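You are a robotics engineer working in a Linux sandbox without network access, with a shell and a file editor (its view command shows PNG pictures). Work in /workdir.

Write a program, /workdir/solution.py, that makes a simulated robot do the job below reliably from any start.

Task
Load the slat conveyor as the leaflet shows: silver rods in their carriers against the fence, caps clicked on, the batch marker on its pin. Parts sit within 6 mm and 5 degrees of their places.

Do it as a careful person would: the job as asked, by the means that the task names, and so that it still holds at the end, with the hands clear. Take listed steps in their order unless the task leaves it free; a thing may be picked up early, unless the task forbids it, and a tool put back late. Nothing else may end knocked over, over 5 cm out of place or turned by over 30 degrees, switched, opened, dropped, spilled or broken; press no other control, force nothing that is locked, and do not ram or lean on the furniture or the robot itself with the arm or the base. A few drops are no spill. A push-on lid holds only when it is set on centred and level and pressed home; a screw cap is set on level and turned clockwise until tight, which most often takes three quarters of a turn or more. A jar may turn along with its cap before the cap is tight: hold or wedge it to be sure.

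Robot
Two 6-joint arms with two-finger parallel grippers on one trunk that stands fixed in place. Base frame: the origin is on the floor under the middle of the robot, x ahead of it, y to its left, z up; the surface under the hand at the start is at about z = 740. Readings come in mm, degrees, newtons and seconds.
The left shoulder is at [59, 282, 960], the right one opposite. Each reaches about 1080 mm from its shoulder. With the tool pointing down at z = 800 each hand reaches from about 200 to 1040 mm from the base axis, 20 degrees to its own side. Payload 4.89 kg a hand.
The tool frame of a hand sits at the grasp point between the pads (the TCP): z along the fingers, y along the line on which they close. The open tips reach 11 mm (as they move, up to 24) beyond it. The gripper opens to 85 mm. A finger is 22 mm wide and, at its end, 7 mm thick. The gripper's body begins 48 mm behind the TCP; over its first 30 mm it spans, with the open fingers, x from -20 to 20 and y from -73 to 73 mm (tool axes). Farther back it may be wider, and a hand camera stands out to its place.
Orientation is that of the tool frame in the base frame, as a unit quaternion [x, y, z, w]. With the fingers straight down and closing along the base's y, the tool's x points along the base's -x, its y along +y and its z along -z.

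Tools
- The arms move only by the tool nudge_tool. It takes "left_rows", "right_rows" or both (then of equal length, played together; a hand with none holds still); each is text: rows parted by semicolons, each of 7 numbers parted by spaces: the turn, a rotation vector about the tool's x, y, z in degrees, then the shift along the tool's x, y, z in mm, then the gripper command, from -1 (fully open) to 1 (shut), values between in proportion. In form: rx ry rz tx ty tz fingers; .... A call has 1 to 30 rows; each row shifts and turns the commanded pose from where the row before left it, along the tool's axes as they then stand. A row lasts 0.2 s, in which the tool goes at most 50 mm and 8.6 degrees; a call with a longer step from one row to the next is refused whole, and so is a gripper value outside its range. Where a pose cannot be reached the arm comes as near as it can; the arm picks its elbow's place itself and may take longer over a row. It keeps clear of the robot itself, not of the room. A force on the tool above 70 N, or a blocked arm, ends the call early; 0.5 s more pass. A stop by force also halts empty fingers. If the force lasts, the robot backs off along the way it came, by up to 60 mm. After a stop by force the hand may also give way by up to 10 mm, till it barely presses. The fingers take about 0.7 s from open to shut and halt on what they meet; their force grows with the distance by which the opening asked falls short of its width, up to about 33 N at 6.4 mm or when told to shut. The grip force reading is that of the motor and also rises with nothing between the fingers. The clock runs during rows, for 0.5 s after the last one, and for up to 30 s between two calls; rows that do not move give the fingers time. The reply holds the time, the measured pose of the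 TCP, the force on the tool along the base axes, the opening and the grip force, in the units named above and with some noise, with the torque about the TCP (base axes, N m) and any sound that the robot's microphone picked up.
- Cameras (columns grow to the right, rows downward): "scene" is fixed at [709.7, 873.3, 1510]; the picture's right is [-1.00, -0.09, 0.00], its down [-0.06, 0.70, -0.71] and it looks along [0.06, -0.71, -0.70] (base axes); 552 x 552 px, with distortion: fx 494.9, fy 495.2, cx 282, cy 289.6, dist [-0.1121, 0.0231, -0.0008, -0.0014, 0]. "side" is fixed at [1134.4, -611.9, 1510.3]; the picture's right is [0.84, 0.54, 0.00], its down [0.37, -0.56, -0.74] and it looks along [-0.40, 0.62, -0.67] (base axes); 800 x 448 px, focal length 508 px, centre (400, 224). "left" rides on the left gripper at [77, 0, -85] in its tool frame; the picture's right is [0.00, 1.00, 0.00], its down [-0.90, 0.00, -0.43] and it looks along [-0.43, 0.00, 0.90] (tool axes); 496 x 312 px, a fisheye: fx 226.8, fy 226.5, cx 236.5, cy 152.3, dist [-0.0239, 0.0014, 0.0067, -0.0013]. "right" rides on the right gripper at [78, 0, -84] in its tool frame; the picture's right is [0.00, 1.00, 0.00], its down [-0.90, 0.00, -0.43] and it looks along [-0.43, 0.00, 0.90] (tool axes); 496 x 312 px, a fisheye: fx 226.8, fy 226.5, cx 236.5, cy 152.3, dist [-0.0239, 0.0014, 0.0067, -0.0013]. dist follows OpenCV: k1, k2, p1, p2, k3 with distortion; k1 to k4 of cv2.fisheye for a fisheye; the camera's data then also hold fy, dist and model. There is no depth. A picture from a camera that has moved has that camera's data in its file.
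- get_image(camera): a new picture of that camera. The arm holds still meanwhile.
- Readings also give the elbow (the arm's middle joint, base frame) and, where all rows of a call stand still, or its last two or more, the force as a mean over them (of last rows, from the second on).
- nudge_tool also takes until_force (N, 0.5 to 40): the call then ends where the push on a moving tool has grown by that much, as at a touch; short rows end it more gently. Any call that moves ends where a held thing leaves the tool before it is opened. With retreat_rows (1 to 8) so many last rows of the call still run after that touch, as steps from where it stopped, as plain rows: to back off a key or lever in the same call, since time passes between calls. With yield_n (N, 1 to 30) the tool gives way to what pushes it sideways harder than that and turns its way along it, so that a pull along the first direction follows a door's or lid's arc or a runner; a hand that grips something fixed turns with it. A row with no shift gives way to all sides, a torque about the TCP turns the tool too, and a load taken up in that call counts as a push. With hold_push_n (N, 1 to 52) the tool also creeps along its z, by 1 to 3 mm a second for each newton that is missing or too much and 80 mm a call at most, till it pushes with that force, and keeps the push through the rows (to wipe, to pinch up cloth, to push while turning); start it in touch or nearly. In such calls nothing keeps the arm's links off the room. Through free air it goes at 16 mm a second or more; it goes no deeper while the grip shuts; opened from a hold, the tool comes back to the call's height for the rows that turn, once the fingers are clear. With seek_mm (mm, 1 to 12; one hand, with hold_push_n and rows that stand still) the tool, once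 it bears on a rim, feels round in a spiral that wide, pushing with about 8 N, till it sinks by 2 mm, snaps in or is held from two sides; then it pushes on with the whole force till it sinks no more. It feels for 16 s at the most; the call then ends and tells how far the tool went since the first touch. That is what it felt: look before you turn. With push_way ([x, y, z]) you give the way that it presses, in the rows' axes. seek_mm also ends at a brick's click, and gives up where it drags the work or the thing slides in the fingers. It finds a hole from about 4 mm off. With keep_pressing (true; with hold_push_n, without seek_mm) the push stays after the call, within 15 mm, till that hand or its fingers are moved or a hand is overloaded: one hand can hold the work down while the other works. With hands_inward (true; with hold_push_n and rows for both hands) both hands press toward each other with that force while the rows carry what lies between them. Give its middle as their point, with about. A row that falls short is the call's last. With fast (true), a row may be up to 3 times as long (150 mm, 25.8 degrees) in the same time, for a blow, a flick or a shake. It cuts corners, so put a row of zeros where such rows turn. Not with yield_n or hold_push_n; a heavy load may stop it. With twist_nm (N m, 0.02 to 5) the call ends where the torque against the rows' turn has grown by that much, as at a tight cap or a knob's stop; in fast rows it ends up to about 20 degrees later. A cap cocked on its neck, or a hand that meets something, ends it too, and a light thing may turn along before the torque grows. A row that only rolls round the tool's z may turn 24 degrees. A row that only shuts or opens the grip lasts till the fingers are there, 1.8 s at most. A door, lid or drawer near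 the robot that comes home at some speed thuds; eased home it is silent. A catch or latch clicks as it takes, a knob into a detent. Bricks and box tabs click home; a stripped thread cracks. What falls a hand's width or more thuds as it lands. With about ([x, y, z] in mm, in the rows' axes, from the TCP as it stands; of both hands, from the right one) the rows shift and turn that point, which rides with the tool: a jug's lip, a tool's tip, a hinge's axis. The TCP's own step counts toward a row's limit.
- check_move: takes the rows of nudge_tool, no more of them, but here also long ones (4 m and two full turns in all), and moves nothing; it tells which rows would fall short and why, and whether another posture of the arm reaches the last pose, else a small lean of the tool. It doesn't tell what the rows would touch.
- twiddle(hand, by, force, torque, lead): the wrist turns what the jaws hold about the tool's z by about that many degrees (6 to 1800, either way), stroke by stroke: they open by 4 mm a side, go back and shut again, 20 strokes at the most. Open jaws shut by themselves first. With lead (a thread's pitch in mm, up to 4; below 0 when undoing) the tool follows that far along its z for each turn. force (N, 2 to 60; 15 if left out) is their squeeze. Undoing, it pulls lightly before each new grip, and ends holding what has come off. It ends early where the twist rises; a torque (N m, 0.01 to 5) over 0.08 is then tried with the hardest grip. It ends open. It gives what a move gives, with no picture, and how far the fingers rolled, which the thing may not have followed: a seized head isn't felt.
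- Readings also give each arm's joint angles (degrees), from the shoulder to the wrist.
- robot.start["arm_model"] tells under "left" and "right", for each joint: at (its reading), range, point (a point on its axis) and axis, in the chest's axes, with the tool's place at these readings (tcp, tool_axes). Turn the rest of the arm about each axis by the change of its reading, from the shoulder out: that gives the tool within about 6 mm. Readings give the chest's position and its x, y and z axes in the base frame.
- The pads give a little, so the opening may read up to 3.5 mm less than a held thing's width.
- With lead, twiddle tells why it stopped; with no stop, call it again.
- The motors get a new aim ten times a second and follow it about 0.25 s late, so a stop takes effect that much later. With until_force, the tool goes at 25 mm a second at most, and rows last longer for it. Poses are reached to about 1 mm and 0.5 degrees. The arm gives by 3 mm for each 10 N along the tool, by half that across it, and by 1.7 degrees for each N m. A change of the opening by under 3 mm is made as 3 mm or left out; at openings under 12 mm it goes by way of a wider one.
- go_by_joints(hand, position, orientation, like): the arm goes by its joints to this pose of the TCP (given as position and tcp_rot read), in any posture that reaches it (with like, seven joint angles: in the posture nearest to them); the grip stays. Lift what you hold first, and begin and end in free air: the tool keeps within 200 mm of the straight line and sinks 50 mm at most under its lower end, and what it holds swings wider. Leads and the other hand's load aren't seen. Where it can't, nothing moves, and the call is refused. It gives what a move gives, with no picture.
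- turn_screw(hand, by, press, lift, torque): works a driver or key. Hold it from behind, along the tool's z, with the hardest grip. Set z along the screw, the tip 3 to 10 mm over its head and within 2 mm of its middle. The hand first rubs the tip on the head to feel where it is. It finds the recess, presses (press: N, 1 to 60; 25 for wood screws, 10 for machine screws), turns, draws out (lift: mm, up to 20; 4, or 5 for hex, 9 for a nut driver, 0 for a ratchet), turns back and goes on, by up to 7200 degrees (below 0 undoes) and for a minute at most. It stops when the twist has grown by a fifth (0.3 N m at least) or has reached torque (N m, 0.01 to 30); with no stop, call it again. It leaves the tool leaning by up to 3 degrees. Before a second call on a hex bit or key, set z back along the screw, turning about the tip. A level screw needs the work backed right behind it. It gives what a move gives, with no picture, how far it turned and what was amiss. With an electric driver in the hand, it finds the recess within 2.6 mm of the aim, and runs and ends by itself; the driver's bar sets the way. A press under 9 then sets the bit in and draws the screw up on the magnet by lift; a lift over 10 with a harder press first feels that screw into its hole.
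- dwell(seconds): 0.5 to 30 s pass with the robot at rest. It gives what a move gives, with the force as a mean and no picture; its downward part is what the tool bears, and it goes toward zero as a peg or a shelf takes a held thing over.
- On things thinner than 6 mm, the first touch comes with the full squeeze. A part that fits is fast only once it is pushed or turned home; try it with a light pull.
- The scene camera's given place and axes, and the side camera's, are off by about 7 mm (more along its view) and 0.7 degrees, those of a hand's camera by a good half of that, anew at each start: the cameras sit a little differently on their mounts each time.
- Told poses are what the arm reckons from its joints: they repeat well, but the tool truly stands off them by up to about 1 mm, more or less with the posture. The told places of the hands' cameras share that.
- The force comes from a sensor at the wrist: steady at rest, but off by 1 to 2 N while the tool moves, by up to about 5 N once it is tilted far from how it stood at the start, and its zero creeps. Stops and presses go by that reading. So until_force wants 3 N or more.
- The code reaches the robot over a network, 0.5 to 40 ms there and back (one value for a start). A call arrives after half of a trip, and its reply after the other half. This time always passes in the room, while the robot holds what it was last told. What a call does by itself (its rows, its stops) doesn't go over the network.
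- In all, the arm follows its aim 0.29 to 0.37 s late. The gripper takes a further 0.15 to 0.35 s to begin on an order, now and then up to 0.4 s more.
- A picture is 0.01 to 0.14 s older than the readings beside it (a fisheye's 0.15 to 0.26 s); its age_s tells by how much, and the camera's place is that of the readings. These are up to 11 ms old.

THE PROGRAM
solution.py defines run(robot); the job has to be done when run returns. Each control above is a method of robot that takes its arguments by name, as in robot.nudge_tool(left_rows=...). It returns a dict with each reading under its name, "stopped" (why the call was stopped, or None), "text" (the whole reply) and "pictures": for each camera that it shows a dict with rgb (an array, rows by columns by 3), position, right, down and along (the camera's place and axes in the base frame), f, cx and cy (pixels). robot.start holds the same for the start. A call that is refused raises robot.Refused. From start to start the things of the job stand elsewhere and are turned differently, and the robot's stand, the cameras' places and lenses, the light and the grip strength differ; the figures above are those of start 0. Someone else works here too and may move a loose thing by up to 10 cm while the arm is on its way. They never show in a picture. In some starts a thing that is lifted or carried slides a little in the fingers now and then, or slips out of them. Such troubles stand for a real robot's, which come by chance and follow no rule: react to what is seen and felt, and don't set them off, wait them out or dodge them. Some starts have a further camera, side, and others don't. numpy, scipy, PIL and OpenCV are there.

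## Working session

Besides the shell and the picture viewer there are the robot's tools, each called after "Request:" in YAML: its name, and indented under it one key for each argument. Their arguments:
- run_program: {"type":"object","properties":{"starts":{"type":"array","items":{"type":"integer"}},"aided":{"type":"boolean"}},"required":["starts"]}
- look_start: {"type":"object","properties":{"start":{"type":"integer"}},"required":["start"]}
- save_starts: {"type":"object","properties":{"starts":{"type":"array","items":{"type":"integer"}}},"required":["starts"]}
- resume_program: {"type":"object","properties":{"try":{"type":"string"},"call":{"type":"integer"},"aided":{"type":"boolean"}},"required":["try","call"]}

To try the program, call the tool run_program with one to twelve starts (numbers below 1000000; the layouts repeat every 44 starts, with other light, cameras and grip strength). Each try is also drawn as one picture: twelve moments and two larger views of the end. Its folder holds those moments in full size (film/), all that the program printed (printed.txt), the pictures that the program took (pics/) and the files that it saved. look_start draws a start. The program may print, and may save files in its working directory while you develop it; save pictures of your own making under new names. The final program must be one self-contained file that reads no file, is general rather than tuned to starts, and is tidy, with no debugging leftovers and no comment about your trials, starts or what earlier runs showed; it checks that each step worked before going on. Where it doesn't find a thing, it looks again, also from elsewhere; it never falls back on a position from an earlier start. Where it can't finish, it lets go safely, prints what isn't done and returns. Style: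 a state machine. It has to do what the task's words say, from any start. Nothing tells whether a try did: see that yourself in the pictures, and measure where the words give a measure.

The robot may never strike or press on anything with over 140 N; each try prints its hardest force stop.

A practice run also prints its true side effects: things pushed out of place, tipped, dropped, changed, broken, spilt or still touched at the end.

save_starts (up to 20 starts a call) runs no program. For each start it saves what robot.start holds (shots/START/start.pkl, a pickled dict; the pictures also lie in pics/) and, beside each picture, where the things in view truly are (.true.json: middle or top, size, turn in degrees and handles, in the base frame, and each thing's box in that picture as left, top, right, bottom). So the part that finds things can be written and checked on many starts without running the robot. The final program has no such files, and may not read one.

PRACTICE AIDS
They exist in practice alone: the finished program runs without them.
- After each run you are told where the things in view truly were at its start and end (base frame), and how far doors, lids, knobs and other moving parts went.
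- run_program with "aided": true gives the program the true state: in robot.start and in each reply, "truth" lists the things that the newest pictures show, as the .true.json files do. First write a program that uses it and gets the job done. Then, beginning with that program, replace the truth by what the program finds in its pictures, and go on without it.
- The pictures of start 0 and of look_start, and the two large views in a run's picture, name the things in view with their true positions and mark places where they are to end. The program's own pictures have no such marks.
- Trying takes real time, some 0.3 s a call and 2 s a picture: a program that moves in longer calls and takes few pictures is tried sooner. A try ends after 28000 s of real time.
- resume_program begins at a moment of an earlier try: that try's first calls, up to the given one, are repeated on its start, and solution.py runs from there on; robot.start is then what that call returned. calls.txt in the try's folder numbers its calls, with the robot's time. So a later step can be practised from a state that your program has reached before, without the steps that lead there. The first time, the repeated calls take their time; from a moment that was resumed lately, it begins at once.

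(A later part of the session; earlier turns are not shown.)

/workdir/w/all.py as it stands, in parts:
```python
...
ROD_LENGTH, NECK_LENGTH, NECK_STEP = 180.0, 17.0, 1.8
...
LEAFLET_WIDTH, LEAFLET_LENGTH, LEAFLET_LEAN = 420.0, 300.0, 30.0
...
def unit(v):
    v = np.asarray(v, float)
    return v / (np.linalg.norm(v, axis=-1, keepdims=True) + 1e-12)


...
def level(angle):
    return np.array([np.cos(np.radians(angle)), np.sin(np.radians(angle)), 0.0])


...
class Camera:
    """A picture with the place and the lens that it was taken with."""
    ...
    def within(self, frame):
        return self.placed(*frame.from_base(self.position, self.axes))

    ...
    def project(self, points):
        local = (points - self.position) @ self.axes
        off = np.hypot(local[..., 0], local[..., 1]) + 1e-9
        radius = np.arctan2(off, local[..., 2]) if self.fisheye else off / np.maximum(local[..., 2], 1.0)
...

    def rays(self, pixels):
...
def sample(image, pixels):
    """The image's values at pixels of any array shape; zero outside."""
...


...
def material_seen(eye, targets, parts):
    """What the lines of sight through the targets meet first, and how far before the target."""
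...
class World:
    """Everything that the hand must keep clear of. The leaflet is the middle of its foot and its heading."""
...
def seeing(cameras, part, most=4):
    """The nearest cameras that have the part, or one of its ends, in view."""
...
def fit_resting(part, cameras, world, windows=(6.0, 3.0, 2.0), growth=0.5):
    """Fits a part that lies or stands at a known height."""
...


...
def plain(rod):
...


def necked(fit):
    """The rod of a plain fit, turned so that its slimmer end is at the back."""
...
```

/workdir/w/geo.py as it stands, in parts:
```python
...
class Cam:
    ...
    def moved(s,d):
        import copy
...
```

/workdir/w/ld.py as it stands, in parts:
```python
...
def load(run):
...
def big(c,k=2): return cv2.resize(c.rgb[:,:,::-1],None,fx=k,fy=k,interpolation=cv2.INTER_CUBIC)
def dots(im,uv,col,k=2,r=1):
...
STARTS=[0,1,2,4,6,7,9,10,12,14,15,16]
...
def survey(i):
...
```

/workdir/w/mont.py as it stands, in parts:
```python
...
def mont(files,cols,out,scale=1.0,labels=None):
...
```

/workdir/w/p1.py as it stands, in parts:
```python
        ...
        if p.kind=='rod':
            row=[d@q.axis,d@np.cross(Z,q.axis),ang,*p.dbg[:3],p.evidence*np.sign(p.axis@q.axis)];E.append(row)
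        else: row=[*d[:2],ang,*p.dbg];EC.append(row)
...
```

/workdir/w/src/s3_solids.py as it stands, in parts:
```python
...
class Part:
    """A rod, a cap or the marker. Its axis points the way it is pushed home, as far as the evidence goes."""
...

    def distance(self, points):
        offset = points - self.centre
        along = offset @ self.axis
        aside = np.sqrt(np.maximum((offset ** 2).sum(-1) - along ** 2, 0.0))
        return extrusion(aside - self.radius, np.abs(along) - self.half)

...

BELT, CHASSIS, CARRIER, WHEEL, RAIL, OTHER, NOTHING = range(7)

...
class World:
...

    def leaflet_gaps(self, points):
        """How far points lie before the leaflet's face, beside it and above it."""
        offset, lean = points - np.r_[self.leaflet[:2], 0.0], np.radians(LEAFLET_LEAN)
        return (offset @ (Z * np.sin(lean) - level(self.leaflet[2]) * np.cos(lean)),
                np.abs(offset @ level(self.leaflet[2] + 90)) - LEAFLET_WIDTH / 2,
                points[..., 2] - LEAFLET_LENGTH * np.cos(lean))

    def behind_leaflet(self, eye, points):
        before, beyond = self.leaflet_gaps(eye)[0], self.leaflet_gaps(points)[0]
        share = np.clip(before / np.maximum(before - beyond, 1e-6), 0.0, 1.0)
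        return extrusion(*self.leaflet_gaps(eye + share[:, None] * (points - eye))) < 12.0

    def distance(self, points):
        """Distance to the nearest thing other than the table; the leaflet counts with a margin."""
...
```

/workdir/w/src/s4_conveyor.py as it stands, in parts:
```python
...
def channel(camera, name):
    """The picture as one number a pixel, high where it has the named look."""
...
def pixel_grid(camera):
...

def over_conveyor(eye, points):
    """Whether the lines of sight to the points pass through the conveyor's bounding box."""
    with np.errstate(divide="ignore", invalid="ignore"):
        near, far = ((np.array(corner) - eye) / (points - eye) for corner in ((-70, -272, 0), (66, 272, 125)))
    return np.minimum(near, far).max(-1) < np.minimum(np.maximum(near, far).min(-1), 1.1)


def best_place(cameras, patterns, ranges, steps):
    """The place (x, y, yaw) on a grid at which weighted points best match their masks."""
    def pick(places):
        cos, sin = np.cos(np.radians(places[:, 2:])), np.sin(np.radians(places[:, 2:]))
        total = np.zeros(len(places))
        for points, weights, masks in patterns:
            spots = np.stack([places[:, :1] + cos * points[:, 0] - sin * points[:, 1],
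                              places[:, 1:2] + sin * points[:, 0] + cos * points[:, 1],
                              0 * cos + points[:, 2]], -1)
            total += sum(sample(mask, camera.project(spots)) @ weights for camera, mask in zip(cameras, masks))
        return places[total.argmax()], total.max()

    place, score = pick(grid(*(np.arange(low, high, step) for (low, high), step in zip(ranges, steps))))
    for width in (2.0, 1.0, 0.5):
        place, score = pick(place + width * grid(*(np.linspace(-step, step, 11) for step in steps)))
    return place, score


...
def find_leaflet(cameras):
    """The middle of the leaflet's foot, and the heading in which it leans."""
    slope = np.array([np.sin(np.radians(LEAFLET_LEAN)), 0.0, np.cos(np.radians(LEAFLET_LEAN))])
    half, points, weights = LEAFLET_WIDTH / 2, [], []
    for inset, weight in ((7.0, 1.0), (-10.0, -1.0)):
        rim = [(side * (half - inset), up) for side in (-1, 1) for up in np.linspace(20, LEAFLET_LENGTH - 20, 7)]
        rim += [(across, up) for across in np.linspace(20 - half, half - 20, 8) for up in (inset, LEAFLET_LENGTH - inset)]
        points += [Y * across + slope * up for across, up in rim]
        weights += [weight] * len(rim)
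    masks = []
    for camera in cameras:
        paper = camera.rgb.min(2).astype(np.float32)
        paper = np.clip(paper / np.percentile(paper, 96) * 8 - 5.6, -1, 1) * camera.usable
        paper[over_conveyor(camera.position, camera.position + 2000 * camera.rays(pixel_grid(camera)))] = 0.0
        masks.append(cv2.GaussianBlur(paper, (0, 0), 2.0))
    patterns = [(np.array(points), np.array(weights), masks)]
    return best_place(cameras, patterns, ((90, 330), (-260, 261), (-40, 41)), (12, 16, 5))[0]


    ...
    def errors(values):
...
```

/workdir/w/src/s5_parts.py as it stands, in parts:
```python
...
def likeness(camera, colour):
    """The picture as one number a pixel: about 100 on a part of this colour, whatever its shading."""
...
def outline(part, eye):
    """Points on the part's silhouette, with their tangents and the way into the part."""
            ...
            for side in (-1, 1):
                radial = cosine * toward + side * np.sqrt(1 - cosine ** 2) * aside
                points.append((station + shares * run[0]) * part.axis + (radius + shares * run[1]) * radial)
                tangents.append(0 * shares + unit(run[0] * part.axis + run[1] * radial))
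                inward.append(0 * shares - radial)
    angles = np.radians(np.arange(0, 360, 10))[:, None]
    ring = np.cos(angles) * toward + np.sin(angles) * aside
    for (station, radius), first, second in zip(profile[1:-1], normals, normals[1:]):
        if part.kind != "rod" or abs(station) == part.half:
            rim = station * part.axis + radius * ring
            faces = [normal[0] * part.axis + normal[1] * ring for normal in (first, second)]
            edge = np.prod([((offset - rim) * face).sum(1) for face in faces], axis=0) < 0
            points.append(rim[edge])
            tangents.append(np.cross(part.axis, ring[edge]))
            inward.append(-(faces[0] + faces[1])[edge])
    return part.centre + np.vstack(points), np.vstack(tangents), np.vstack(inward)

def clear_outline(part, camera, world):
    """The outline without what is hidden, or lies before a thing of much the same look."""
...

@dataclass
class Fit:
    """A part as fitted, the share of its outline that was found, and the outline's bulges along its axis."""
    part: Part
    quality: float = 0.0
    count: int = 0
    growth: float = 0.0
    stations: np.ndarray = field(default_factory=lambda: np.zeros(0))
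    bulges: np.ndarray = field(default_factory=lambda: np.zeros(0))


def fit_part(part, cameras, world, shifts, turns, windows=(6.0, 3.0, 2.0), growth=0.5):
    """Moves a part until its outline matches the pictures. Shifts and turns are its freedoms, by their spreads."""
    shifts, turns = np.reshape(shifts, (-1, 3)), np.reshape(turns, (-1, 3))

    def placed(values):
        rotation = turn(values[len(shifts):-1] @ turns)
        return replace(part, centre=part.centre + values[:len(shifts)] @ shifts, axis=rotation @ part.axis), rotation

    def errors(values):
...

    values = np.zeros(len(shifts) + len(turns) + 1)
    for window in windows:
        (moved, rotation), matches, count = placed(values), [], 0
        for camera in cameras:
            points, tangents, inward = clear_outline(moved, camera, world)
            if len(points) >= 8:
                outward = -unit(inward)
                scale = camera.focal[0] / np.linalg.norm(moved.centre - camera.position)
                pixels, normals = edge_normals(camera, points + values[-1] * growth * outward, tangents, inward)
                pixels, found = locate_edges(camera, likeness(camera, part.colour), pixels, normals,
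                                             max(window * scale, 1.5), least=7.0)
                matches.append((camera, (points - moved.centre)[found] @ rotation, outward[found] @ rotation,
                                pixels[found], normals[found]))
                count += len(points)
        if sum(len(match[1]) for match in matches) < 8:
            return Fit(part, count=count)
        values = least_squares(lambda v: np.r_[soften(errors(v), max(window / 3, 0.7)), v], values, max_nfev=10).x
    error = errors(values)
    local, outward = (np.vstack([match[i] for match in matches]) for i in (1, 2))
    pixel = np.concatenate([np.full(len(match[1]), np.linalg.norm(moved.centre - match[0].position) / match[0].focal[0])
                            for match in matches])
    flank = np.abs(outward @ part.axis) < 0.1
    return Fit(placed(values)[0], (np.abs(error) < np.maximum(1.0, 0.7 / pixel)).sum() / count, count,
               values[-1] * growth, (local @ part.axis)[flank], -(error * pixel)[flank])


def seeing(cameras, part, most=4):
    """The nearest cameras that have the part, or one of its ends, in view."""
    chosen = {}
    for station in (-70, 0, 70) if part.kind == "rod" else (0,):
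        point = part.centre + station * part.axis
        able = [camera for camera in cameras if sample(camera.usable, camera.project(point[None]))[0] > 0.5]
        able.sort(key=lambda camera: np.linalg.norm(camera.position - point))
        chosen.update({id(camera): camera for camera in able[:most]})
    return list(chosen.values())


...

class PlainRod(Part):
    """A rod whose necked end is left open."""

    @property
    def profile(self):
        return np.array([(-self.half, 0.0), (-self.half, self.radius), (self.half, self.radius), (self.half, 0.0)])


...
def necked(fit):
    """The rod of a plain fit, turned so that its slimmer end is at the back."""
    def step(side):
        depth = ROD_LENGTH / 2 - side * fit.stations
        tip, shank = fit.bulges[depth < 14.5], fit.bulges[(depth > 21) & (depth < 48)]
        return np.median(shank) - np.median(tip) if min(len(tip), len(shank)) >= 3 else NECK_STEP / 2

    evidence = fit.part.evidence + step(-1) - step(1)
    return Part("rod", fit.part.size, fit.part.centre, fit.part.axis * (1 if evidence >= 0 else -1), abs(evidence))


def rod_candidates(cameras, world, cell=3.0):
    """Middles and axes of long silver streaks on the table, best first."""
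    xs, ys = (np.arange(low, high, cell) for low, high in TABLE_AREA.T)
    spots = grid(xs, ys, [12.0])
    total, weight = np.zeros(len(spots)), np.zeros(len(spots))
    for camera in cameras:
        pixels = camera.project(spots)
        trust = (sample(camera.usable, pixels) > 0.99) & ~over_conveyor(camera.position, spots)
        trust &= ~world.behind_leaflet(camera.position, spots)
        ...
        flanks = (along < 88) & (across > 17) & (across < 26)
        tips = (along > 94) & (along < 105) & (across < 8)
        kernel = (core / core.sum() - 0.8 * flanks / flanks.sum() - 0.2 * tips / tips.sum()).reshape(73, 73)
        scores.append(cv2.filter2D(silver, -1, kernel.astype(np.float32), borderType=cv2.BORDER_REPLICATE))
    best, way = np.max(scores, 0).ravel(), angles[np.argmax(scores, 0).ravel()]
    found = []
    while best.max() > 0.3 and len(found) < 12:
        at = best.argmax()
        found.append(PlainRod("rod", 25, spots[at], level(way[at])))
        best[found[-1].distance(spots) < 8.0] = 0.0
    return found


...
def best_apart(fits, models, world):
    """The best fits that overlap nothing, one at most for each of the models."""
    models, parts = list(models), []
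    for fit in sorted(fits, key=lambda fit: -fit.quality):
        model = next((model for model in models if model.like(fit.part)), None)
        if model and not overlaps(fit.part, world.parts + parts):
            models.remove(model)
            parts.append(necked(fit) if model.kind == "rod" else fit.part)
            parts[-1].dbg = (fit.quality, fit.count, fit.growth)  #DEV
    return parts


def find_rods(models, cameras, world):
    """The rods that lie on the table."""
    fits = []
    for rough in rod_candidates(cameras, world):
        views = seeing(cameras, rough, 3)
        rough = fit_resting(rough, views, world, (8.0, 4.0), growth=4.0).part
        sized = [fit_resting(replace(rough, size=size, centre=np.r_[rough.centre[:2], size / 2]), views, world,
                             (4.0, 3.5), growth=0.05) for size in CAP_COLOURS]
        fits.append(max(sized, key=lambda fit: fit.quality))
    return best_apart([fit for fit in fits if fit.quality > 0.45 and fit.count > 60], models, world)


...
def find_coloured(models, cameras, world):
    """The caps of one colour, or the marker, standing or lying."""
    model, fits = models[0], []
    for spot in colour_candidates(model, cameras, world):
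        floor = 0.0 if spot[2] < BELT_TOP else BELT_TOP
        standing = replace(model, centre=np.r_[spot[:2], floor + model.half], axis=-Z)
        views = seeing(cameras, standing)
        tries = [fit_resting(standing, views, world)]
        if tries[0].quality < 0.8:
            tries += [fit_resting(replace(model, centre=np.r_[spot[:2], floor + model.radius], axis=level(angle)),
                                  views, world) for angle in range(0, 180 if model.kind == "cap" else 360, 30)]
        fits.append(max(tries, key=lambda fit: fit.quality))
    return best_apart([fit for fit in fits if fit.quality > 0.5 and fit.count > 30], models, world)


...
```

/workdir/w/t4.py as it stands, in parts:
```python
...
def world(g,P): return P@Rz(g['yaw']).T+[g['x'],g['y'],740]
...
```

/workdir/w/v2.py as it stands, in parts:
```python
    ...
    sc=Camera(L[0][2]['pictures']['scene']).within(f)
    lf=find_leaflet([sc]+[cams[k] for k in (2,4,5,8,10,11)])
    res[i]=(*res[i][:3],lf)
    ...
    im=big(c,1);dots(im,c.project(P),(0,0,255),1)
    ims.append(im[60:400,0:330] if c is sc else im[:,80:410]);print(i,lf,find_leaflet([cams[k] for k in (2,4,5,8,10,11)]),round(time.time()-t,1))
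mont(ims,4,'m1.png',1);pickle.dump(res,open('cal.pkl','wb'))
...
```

```bash
cd /workdir/w && sed -i 's/, -(error \* pixel)\[flank\])/, (error * pixel)[flank])/' src/s5_parts.py && cat > v4.py <<'EOF'
from ld import *
ims=[]
for i,k in((7,2),(9,1),(1,1)):
    f,cams,T,lf=survey(i);c=cams[k]
    a=big(c,2);l=likeness(c,'silver');b=cv2.cvtColor(cv2.resize(np.clip(l*1.5+60,0,255).astype(np.uint8),None,fx=2,fy=2,interpolation=cv2.INTER_CUBIC),cv2.COLOR_GRAY2BGR)
    for p in T:
        if p.kind=='rod':
            q=clear_outline(p,c,World(lf,[o for o in T if o is not p and np.linalg.norm(o.centre-p.centre)>3]))[0];dots(b,c.project(q),(0,0,255),2,0)
    ims+=[a[:420,100:800],b[:420,100:800]]
mont(ims,2,'m1.png')
EOF
python3 v4.py
```

```text
(no output)
```

View /workdir/w/m1.png

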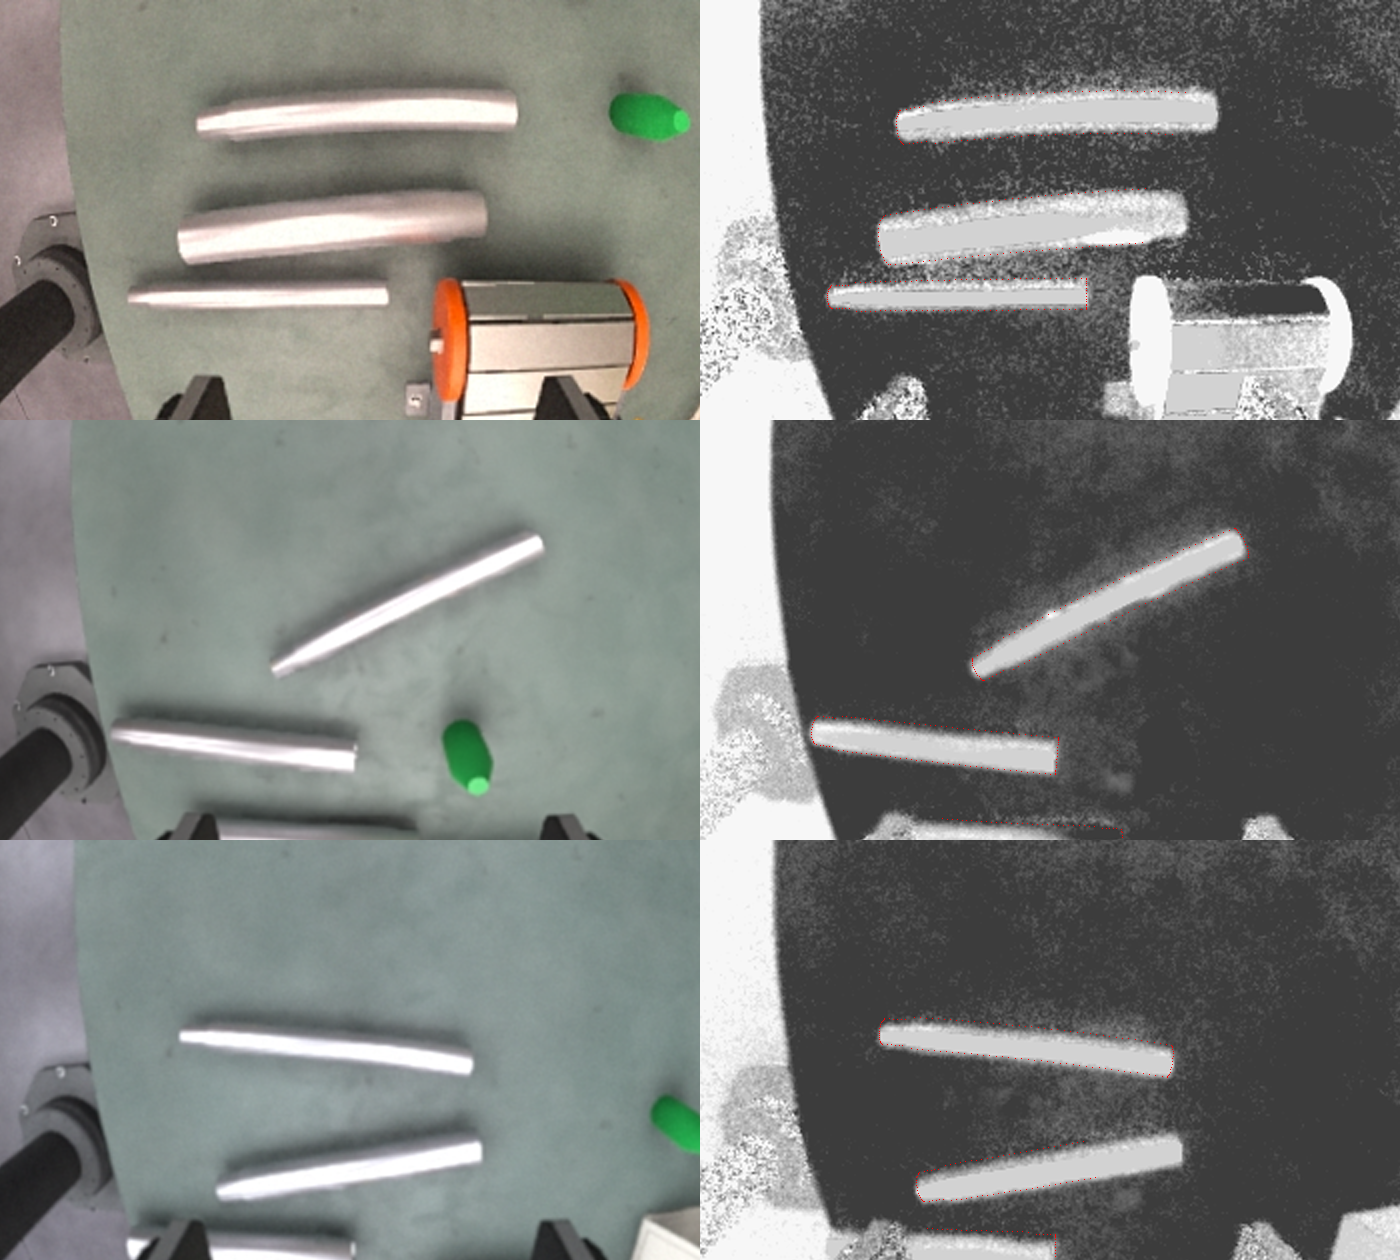

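```bash
cd /workdir/w && cat > n1.py <<'EOF'
from ld import *
def neck_terms(rod,camera,world,side,chs):
    end=rod.centre+side*rod.half*rod.axis
    toward=unit(np.cross(np.cross(rod.axis,camera.position-end),rod.axis));aside=np.cross(rod.axis,toward)
    y=np.linspace(-1,1,41)*(rod.radius+2.5)
    def strip(depths,scale):
        ring=scale*(y[:,None]*aside+np.sqrt(np.maximum(rod.radius**2-y**2,0))[:,None]*toward)
        return camera.project(end-side*np.array(depths)[:,None,None]*rod.axis+ring)
    tipd,shd=np.linspace(6,13,6),np.linspace(21.5,28.5,6);k=1-NECK_STEP/rod.radius
    px=[strip(shd,1),strip(tipd,1),strip(tipd,k)]
    if min(sample(camera.usable,p).min() for p in px)<.99: return 0,0
    probes=end-side*np.array([[8],[26]])*rod.axis
    probes=np.vstack([probes+s*aside*rod.radius*.7 for s in(-1,1)])
    if (material_seen(camera.position,probes,world.parts)[1]>0).any(): return 0,0
    num=den=0
    for img,w in chs:
        sh,same,slim=(sample(img,p).mean(0) for p in px)
        B=np.stack([1+0*y,sh,np.gradient(sh)],1)
        def res(t): return t-B@np.linalg.lstsq(B,t,rcond=None)[0]
        a,b=(res(same)**2).mean(),(res(slim)**2).mean()
        num+=w*np.log((a+10)/(b+10))
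    return num,1
R=[];R1=[]
for i in STARTS:
    f,cams,T,lf=survey(i)
    U=[]
    for p in T:
        if p.kind=='rod' and all(np.linalg.norm(p.centre-u.centre)>5 for u in U): U.append(p)
    for p in U:
        W=World(lf,[u for u in U if u is not p]);vs=seeing(cams,p,3)
        q=fit_resting(plain(replace(p,centre=np.r_[p.centre[:2],p.radius])),vs,W,(4,3.5),.05);row=[necked(q).evidence*np.sign(necked(q).axis@p.axis)]
        for mode in range(3):
            ev=[]
            for side in(-1,1):
                t=np.array([neck_terms(q.part,c,W,side,[[(channel(c,'light'),1)],[(likeness(c,'silver'),1)],[(channel(c,'light'),.5),(likeness(c,'silver'),.5)]][mode]) for c in cams],float)
                w=t[:,1]*np.array([(300/np.linalg.norm(c.position-q.part.centre-side*80*q.part.axis))**4 for c in cams])
                ev.append((t[:,0]@w)/(w.sum()+.3))
            row+=[*ev,ev[0]-ev[1]]
        R.append(row)
R=np.array(R);print(np.percentile(R,[0,2,5,25,50,75,95,100],axis=0))
EOF
python3 n1.py
```

```text
[[ 0.02  0.02 -1.54  0.48 -0.64 -1.37 -0.07 -0.24 -1.25  0.68]
 [ 0.42  0.14 -1.48  0.66  0.59 -1.29  0.81  0.37 -1.21  0.79]
 [ 0.71  0.25 -1.43  0.81  0.75 -1.17  0.9   0.54 -1.17  0.98]
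 [ 1.11  0.52 -1.22  1.2   1.13 -0.84  1.36  0.84 -0.97  1.32]
 [ 1.5   0.82 -0.89  1.7   1.4  -0.5   1.91  1.09 -0.7   1.79]
 [ 1.75  1.07 -0.55  2.04  1.56 -0.24  2.2   1.28 -0.46  2.13]
 [ 2.14  1.47 -0.23  2.61  1.67  0.13  2.84  1.46 -0.14  2.54]
 [ 2.76  1.69  0.15  2.83  2.06  0.7   3.04  1.64  0.12  2.74]]
```

```bash
cd /workdir/w && python3 - <<'EOF'
def sub(f,a,b,n=1):
    s=open(f).read(); assert s.count(a)>=1,(f,a); open(f,'w').write(s.replace(a,b))
def cut(f,a,b,new=''):
    s=open(f).read(); i=s.index(a); j=s.index(b,i); open(f,'w').write(s[:i]+new+s[j:])
f3,f4,f5='src/s3_solids.py','src/s4_conveyor.py','src/s5_parts.py'
cut(f3,'    def leaflet_gaps','    def distance(self, points):\n        """Distance to the nearest','''    def leaflet_gaps(self, points):
        """How far points lie before the leaflet's face, above it and to either side of it."""
        offset, lean = points - np.r_[self.leaflet[:2], 0.0], np.radians(LEAFLET_LEAN)
        across = offset @ level(self.leaflet[2] + 90)
        return np.array([offset @ (Z * np.sin(lean) - level(self.leaflet[2]) * np.cos(lean)),
                         points[..., 2] - LEAFLET_LENGTH * np.cos(lean),
                         across - LEAFLET_WIDTH / 2, -across - LEAFLET_WIDTH / 2])

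    def behind_leaflet(self, eye, points):
        return crosses(self.leaflet_gaps(eye) - 25.0, self.leaflet_gaps(points).T - 25.0)

''')
sub(f3,'BELT, CHASSIS, CARRIER,','''def crosses(start, ends):
    """Whether segments meet a convex solid, given how far their start and ends lie outside each of its faces."""
    share = start / np.where(start == ends, 1e-9, start - ends)
    enter, leave = np.where(start > ends, share, 0.0).max(-1), np.where(start <= ends, share, 1.0).min(-1)
    return (enter <= leave) & (np.minimum(start, ends) <= 0).all(-1)


def over_conveyor(eye, points):
    """Whether the lines of sight to the points pass through the conveyor's bounding box."""
    low, high = np.array([-70.0, -272.0, -5.0]), np.array([66.0, 272.0, 125.0])
    return crosses(*(np.concatenate([low - spot, spot - high], -1) for spot in (eye, points)))


BELT, CHASSIS, CARRIER,''')
cut(f4,'def over_conveyor','def best_place')
cut(f5,'    """A part as fitted,','def fit_part','''    """A part as fitted, with the share of its outline that was found and the number of points on that outline."""
    part: Part
    quality: float = 0.0
    count: int = 0


''')
cut(f5,'    error = errors(values)\n','def seeing','''    tolerance = np.concatenate([np.full(len(local), max(1.0, 0.7 * magnification(camera, moved)))
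                                for camera, local, *_ in matches])
    return Fit(placed(values)[0], (np.abs(errors(values)) < tolerance).sum() / count, count)


''')
sub(f5,'''                scale = camera.focal[0] / np.linalg.norm(moved.centre - camera.position)
''','')
sub(f5,'max(window * scale, 1.5)','max(window * magnification(camera, moved), 1.5)')
sub(f5,'''@dataclass
class Fit:''','''def magnification(camera, part):
    return camera.focal[0] / np.linalg.norm(part.centre - camera.position)


@dataclass
class Fit:''')
sub(f5,'''        if part.kind != "rod" or abs(station) == part.half:''','''        if part.kind != "rod" or abs(station) == part.half:''')
cut(f5,'class PlainRod','def rod_candidates','''def neck_sign(rod, side, camera, world):
    """Above 0 if the rod's look narrows at this end, below 0 if it stays the same, None if the end is hidden."""
    end, inward = rod.centre + side * rod.half * rod.axis, -side * rod.axis
    aside = unit(np.cross(rod.axis, camera.position - end))
    offsets = np.linspace(-1, 1, 41)[:, None] * (rod.radius + 2.5)
    section = offsets * aside + np.sqrt(np.maximum(rod.radius ** 2 - offsets ** 2, 0)) * np.cross(aside, rod.axis)
    strips = np.array([end + (depth + np.linspace(0, 7, 6))[:, None, None] * inward + scale * section
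                       for depth, scale in ((NECK_LENGTH + 4.5, 1), (6, 1), (6, 1 - NECK_STEP / rod.radius))])
    pixels = camera.project(strips)
    if sample(camera.usable, pixels).min() < 0.99 or \\
            material_seen(camera.position, strips[:2, 0, 8::12].reshape(-1, 3), world.parts)[1].max() > 0:
        return None
    signs = []
    for image in (channel(camera, "light"), likeness(camera, "silver")):
        shank, *tips = sample(image, pixels).mean(1)
        basis, tips = np.stack([np.ones(len(shank)), shank, np.gradient(shank)], 1), np.transpose(tips)
        same, slim = ((tips - basis @ np.linalg.lstsq(basis, tips, rcond=None)[0]) ** 2).mean(0) + 10.0
        signs.append(np.log(same / slim))
    return np.mean(signs)


def necked(rod, cameras, world):
    """The rod with what these pictures add to the evidence, turned so that its neck is at the back."""
    evidence = rod.evidence
    for side in (-1, 1):
        signs = [(neck_sign(rod, side, camera, world), magnification(camera, rod) ** 4) for camera in cameras]
        signs = np.reshape([pair for pair in signs if pair[0] is not None], (-1, 2))
        evidence -= side * signs[:, 0] @ signs[:, 1] / (signs[:, 1].sum() + 0.1)
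    return replace(rod, axis=rod.axis * (1 if evidence >= 0 else -1), evidence=abs(evidence))


''')
sub(f5,'PlainRod("rod"','Part("rod"')
sub(f5,'parts.append(necked(fit) if model.kind == "rod" else fit.part)','parts.append(fit.part)')
sub(f5,'(fit.quality, fit.count, fit.growth)','(fit.quality, fit.count)')
sub(f5,'''        rough = fit_resting(rough, views, world, (8.0, 4.0), growth=4.0).part
''','''        rough = fit_resting(rough, views, world, (8.0, 4.0), growth=4.0).part
''')
sub(f5,'''        fits.append(max(sized, key=lambda fit: fit.quality))
    return best_apart([fit for fit in fits if fit.quality > 0.45 and fit.count > 60], models, world)''','''        rod = necked(max(sized, key=lambda fit: fit.quality).part, views, world)
        fits.append(fit_resting(rod, views, world, (3.0, 2.0)))
    return best_apart([fit for fit in fits if fit.quality > 0.42 and fit.count > 140], models, world)''')
sub(f5,'''            tries = [fit_resting''','''            tries = [fit_resting''') if 0 else None
sub(f5,'key=lambda fit: fit.quality))\n    return best_apart([fit for fit in fits if fit.quality > 0.5 and','key=lambda fit: fit.quality + 0.1 * fit.part.upright))\n    return best_apart([fit for fit in fits if fit.quality > 0.45 and')
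EOF
sed -i 's/\*p.dbg\[:3\]/*p.dbg/; s/(.58 if/(.55 if/' p1.py
cat > v5.py <<'EOF'
from ld import *
ims=[]
for i in (0,9,4):
    f,cams,T,lf=survey(i);L=load(f'008_start{i}');sc=Camera(L[0][2]['pictures']['scene']).within(f)
    for camera in [sc]+[cams[k] for k in (4,5,10)]:
        paper = camera.rgb.min(2).astype(np.float32)
        paper = np.clip(paper / np.percentile(paper, 96) * 8 - 5.6, -1, 1) * camera.usable
        paper[over_conveyor(camera.position, camera.position + 2000 * camera.rays(pixel_grid(camera)))] = 0.0
        ims.append(cv2.cvtColor((paper*127+128).astype(np.uint8),cv2.COLOR_GRAY2BGR)[-450:])
mont(ims,4,'m1.png',.7)
EOF
python3 v5.py; python3 p1.py
```

```text
start 0 15 t 12.1
   20 mm rod 20 mm rod [-192.91  253.15   10.  ] [  0.71   2.02   0.15   0.75 391.     2.23]
start 1 15 t 9.5
start 2 15 t 10.2
   yellow cap yellow cap [-183.43  140.88    9.  ] [  0.34   0.62   0.     0.71 184.  ]
start 4 14 t 13.8
   yellow cap yellow cap [-158.07 -213.72    9.  ] [ -0.07  -1.17   0.     0.69 184.  ]
start 6 15 t 9.6
   20 mm rod 20 mm rod [-150.57  228.18   10.  ] [ -0.02   2.04   0.17   0.69 475.     1.77]
start 7 15 t 9.7
   20 mm rod 20 mm rod [-182.64  251.8    10.  ] [  0.98   2.64   0.86   0.61 497.     2.59]
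   25 mm rod 25 mm rod [-111.28  362.96   12.5 ] [  0.32   0.81   0.59   0.55 316.     1.15]
   32 mm rod 32 mm rod [-127.72  297.28   16.  ] [  0.1   -0.13   0.92   0.54 431.     1.47]
start 9 15 t 12.1
   yellow cap yellow cap [-225.2    23.41    9.  ] [ -0.25   0.04   0.     0.54 157.  ]
start 10 15 t 9.5
start 12 15 t 10.1
start 14 15 t 11.3
start 15 15 t 9.8
start 16 15 t 12.4
   20 mm rod 20 mm rod [-179.03  247.9    10.  ] [ -0.01   2.2    0.45   0.74 445.     2.23]
   32 mm rod 32 mm rod [ -94.7  -454.59   16.  ] [  0.58   0.29   0.45   0.73 430.     0.65]
   yellow cap yellow cap [-221.93    9.89    9.  ] [  0.1    0.18   0.     0.64 129.  ]
[[ -1.23  -1.91   0.     0.54 264.     0.65]
 [ -0.68  -1.04   0.03   0.61 325.3    0.98]
 [  0.36   0.17   0.3    0.73 413.     1.77]
 [  1.43   1.74   0.68   0.83 519.95   2.59]
 [  1.79   2.64   0.92   0.89 532.     2.82]]
[[ -1.54  -1.44   0.     0.54 110.  ]
 [ -1.04  -1.25   0.     0.82 153.7 ]
 [ -0.07   0.09   0.     0.97 184.  ]
 [  0.94   1.01   0.     1.   235.  ]
 [  1.34   1.44   0.     1.   280.  ]]
```

View /workdir/w/m1.png

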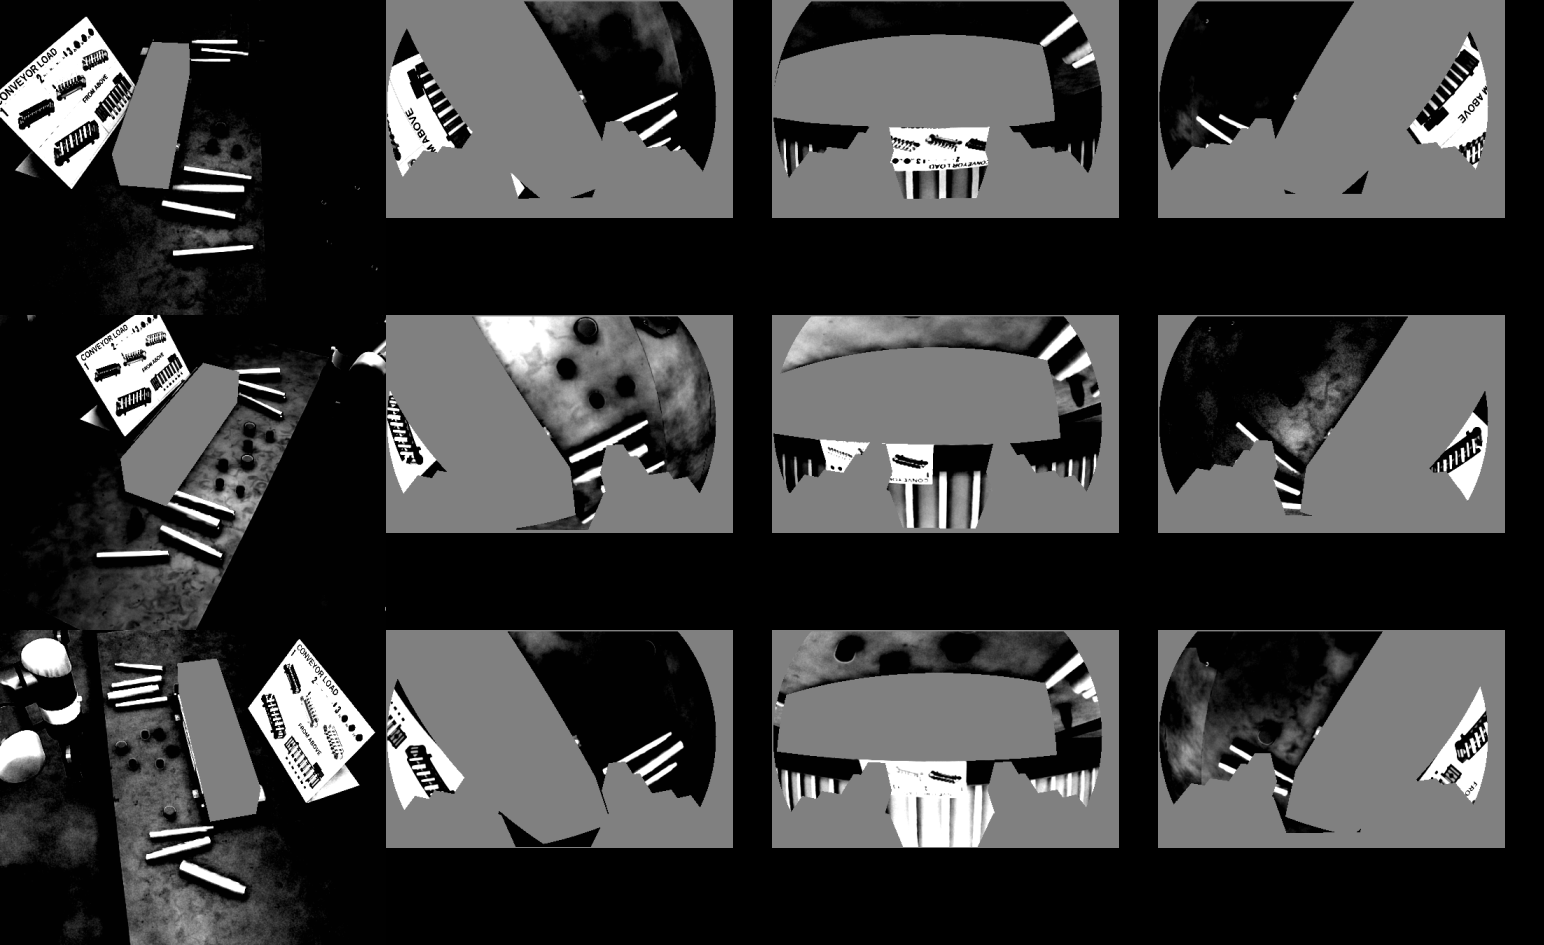

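```bash
cd /workdir/w && python3 - <<'EOF'
def sub(f,a,b,n=1):
    s=open(f).read(); assert s.count(a)>=1,(f,a); open(f,'w').write(s.replace(a,b))
f4='src/s4_conveyor.py'
sub(f4,'((7.0, 1.0), (-10.0, -1.0))','((6.0, 1.0), (24.0, 1.0), (-6.0, -1.0), (-24.0, -1.0))')
sub(f4,'''        paper = camera.rgb.min(2).astype(np.float32)
''','''        paper = cv2.morphologyEx(camera.rgb.min(2), cv2.MORPH_CLOSE, np.ones((15, 15), np.uint8)).astype(np.float32)
''')
EOF
sed -i 's/lf=find_leaflet(\[sc\]+\[cams\[k\] for k in (2,4,5,8,10,11)\])/lf=find_leaflet([sc]+cams)/; s/find_leaflet(\[cams\[k\] for k in (2,4,5,8,10,11)\]),round/find_leaflet(cams),round/' v2.py; python3 v2.py
cat > v6.py <<'EOF'
from ld import *
ims=[cv2.resize(cv2.imread('m1.png')[:340,:330],(200,200))]*1;ims=[]
for i in (4,9,16,2):
    f,cams,T,lf=survey(i)
    p=min([p for p in T if p.colour=='yellow'],key=lambda p:p.centre[0])
    for c in seeing(cams,p):
        u,v=np.rint(c.project(p.centre+Z*9)).astype(int);print(i,c.rgb[v,u],end=' ')
        a=np.pad(c.rgb[:,:,::-1],((40,40),(40,40),(0,0)))[v+10:v+70,u+10:u+70];l=np.pad(np.clip(likeness(c,'yellow')*2+30,0,255).astype(np.uint8),40)[v+10:v+70,u+10:u+70]
        ims+=[a,cv2.cvtColor(l,cv2.COLOR_GRAY2BGR)]
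    print()
mont(ims,8,'m2.png',2.5)
mont(['m1.png','m2.png'],1,'m1.png',.8)
EOF
python3 v6.py
```

```text
0 [147.6 124.   -9.5] [132.  135.2 -15.5] 3.3
1 [135.6 104.8   3. ] [136.8 106.4   3.5] 3.1
2 [190.8 -55.2  -9. ] [196.8 -55.2  -8.5] 2.9
4 [187.2 -64.8  10. ] [226.8 -53.6   7. ] 2.9
6 [184.8 -36.   -5. ] [193.2 -34.4  -4. ] 2.9
7 [214.8 116.  -17.5] [225.6 111.2 -12. ] 2.9
9 [ 170.4 -132.    -5.5] [ 153.6 -135.2   -1.5] 2.9
10 [204.  76. -12.] [222.   76.  -10.5] 2.9
12 [ 182.4 -128.8    9. ] [ 198.  -125.6    5.5] 3.1
14 [198. -12. -11.] [180.   -7.2 -13. ] 3.1
15 [183.6   8.8   1. ] [178.8  16.8   2.5] 3.1
16 [115.2  80.8  -0.5] [102.   85.6  -3.5] 3.2
[[-170.0, 170.0], [-95.0, 112.0], [0.0, 0.0], [2.0, 164.0], [-66.0, 273.0], [-170.0, 170.0], [-175.0, 175.0]]
4 [253 254 236] 4 [255 255 125] 4 [254 254 184] 4 [255 255 255] 
9 [254 255 115] 9 [254 255 157] 9 [253 252 102] 9 [255 255 147] 
16 [254 254 141] 16 [254 222  72] 16 [254 254 151] 16 [255 254  91] 
2 [251 236  85] 2 [233 237 121] 2 [251 254 174] 2 [253 252 148] 
```

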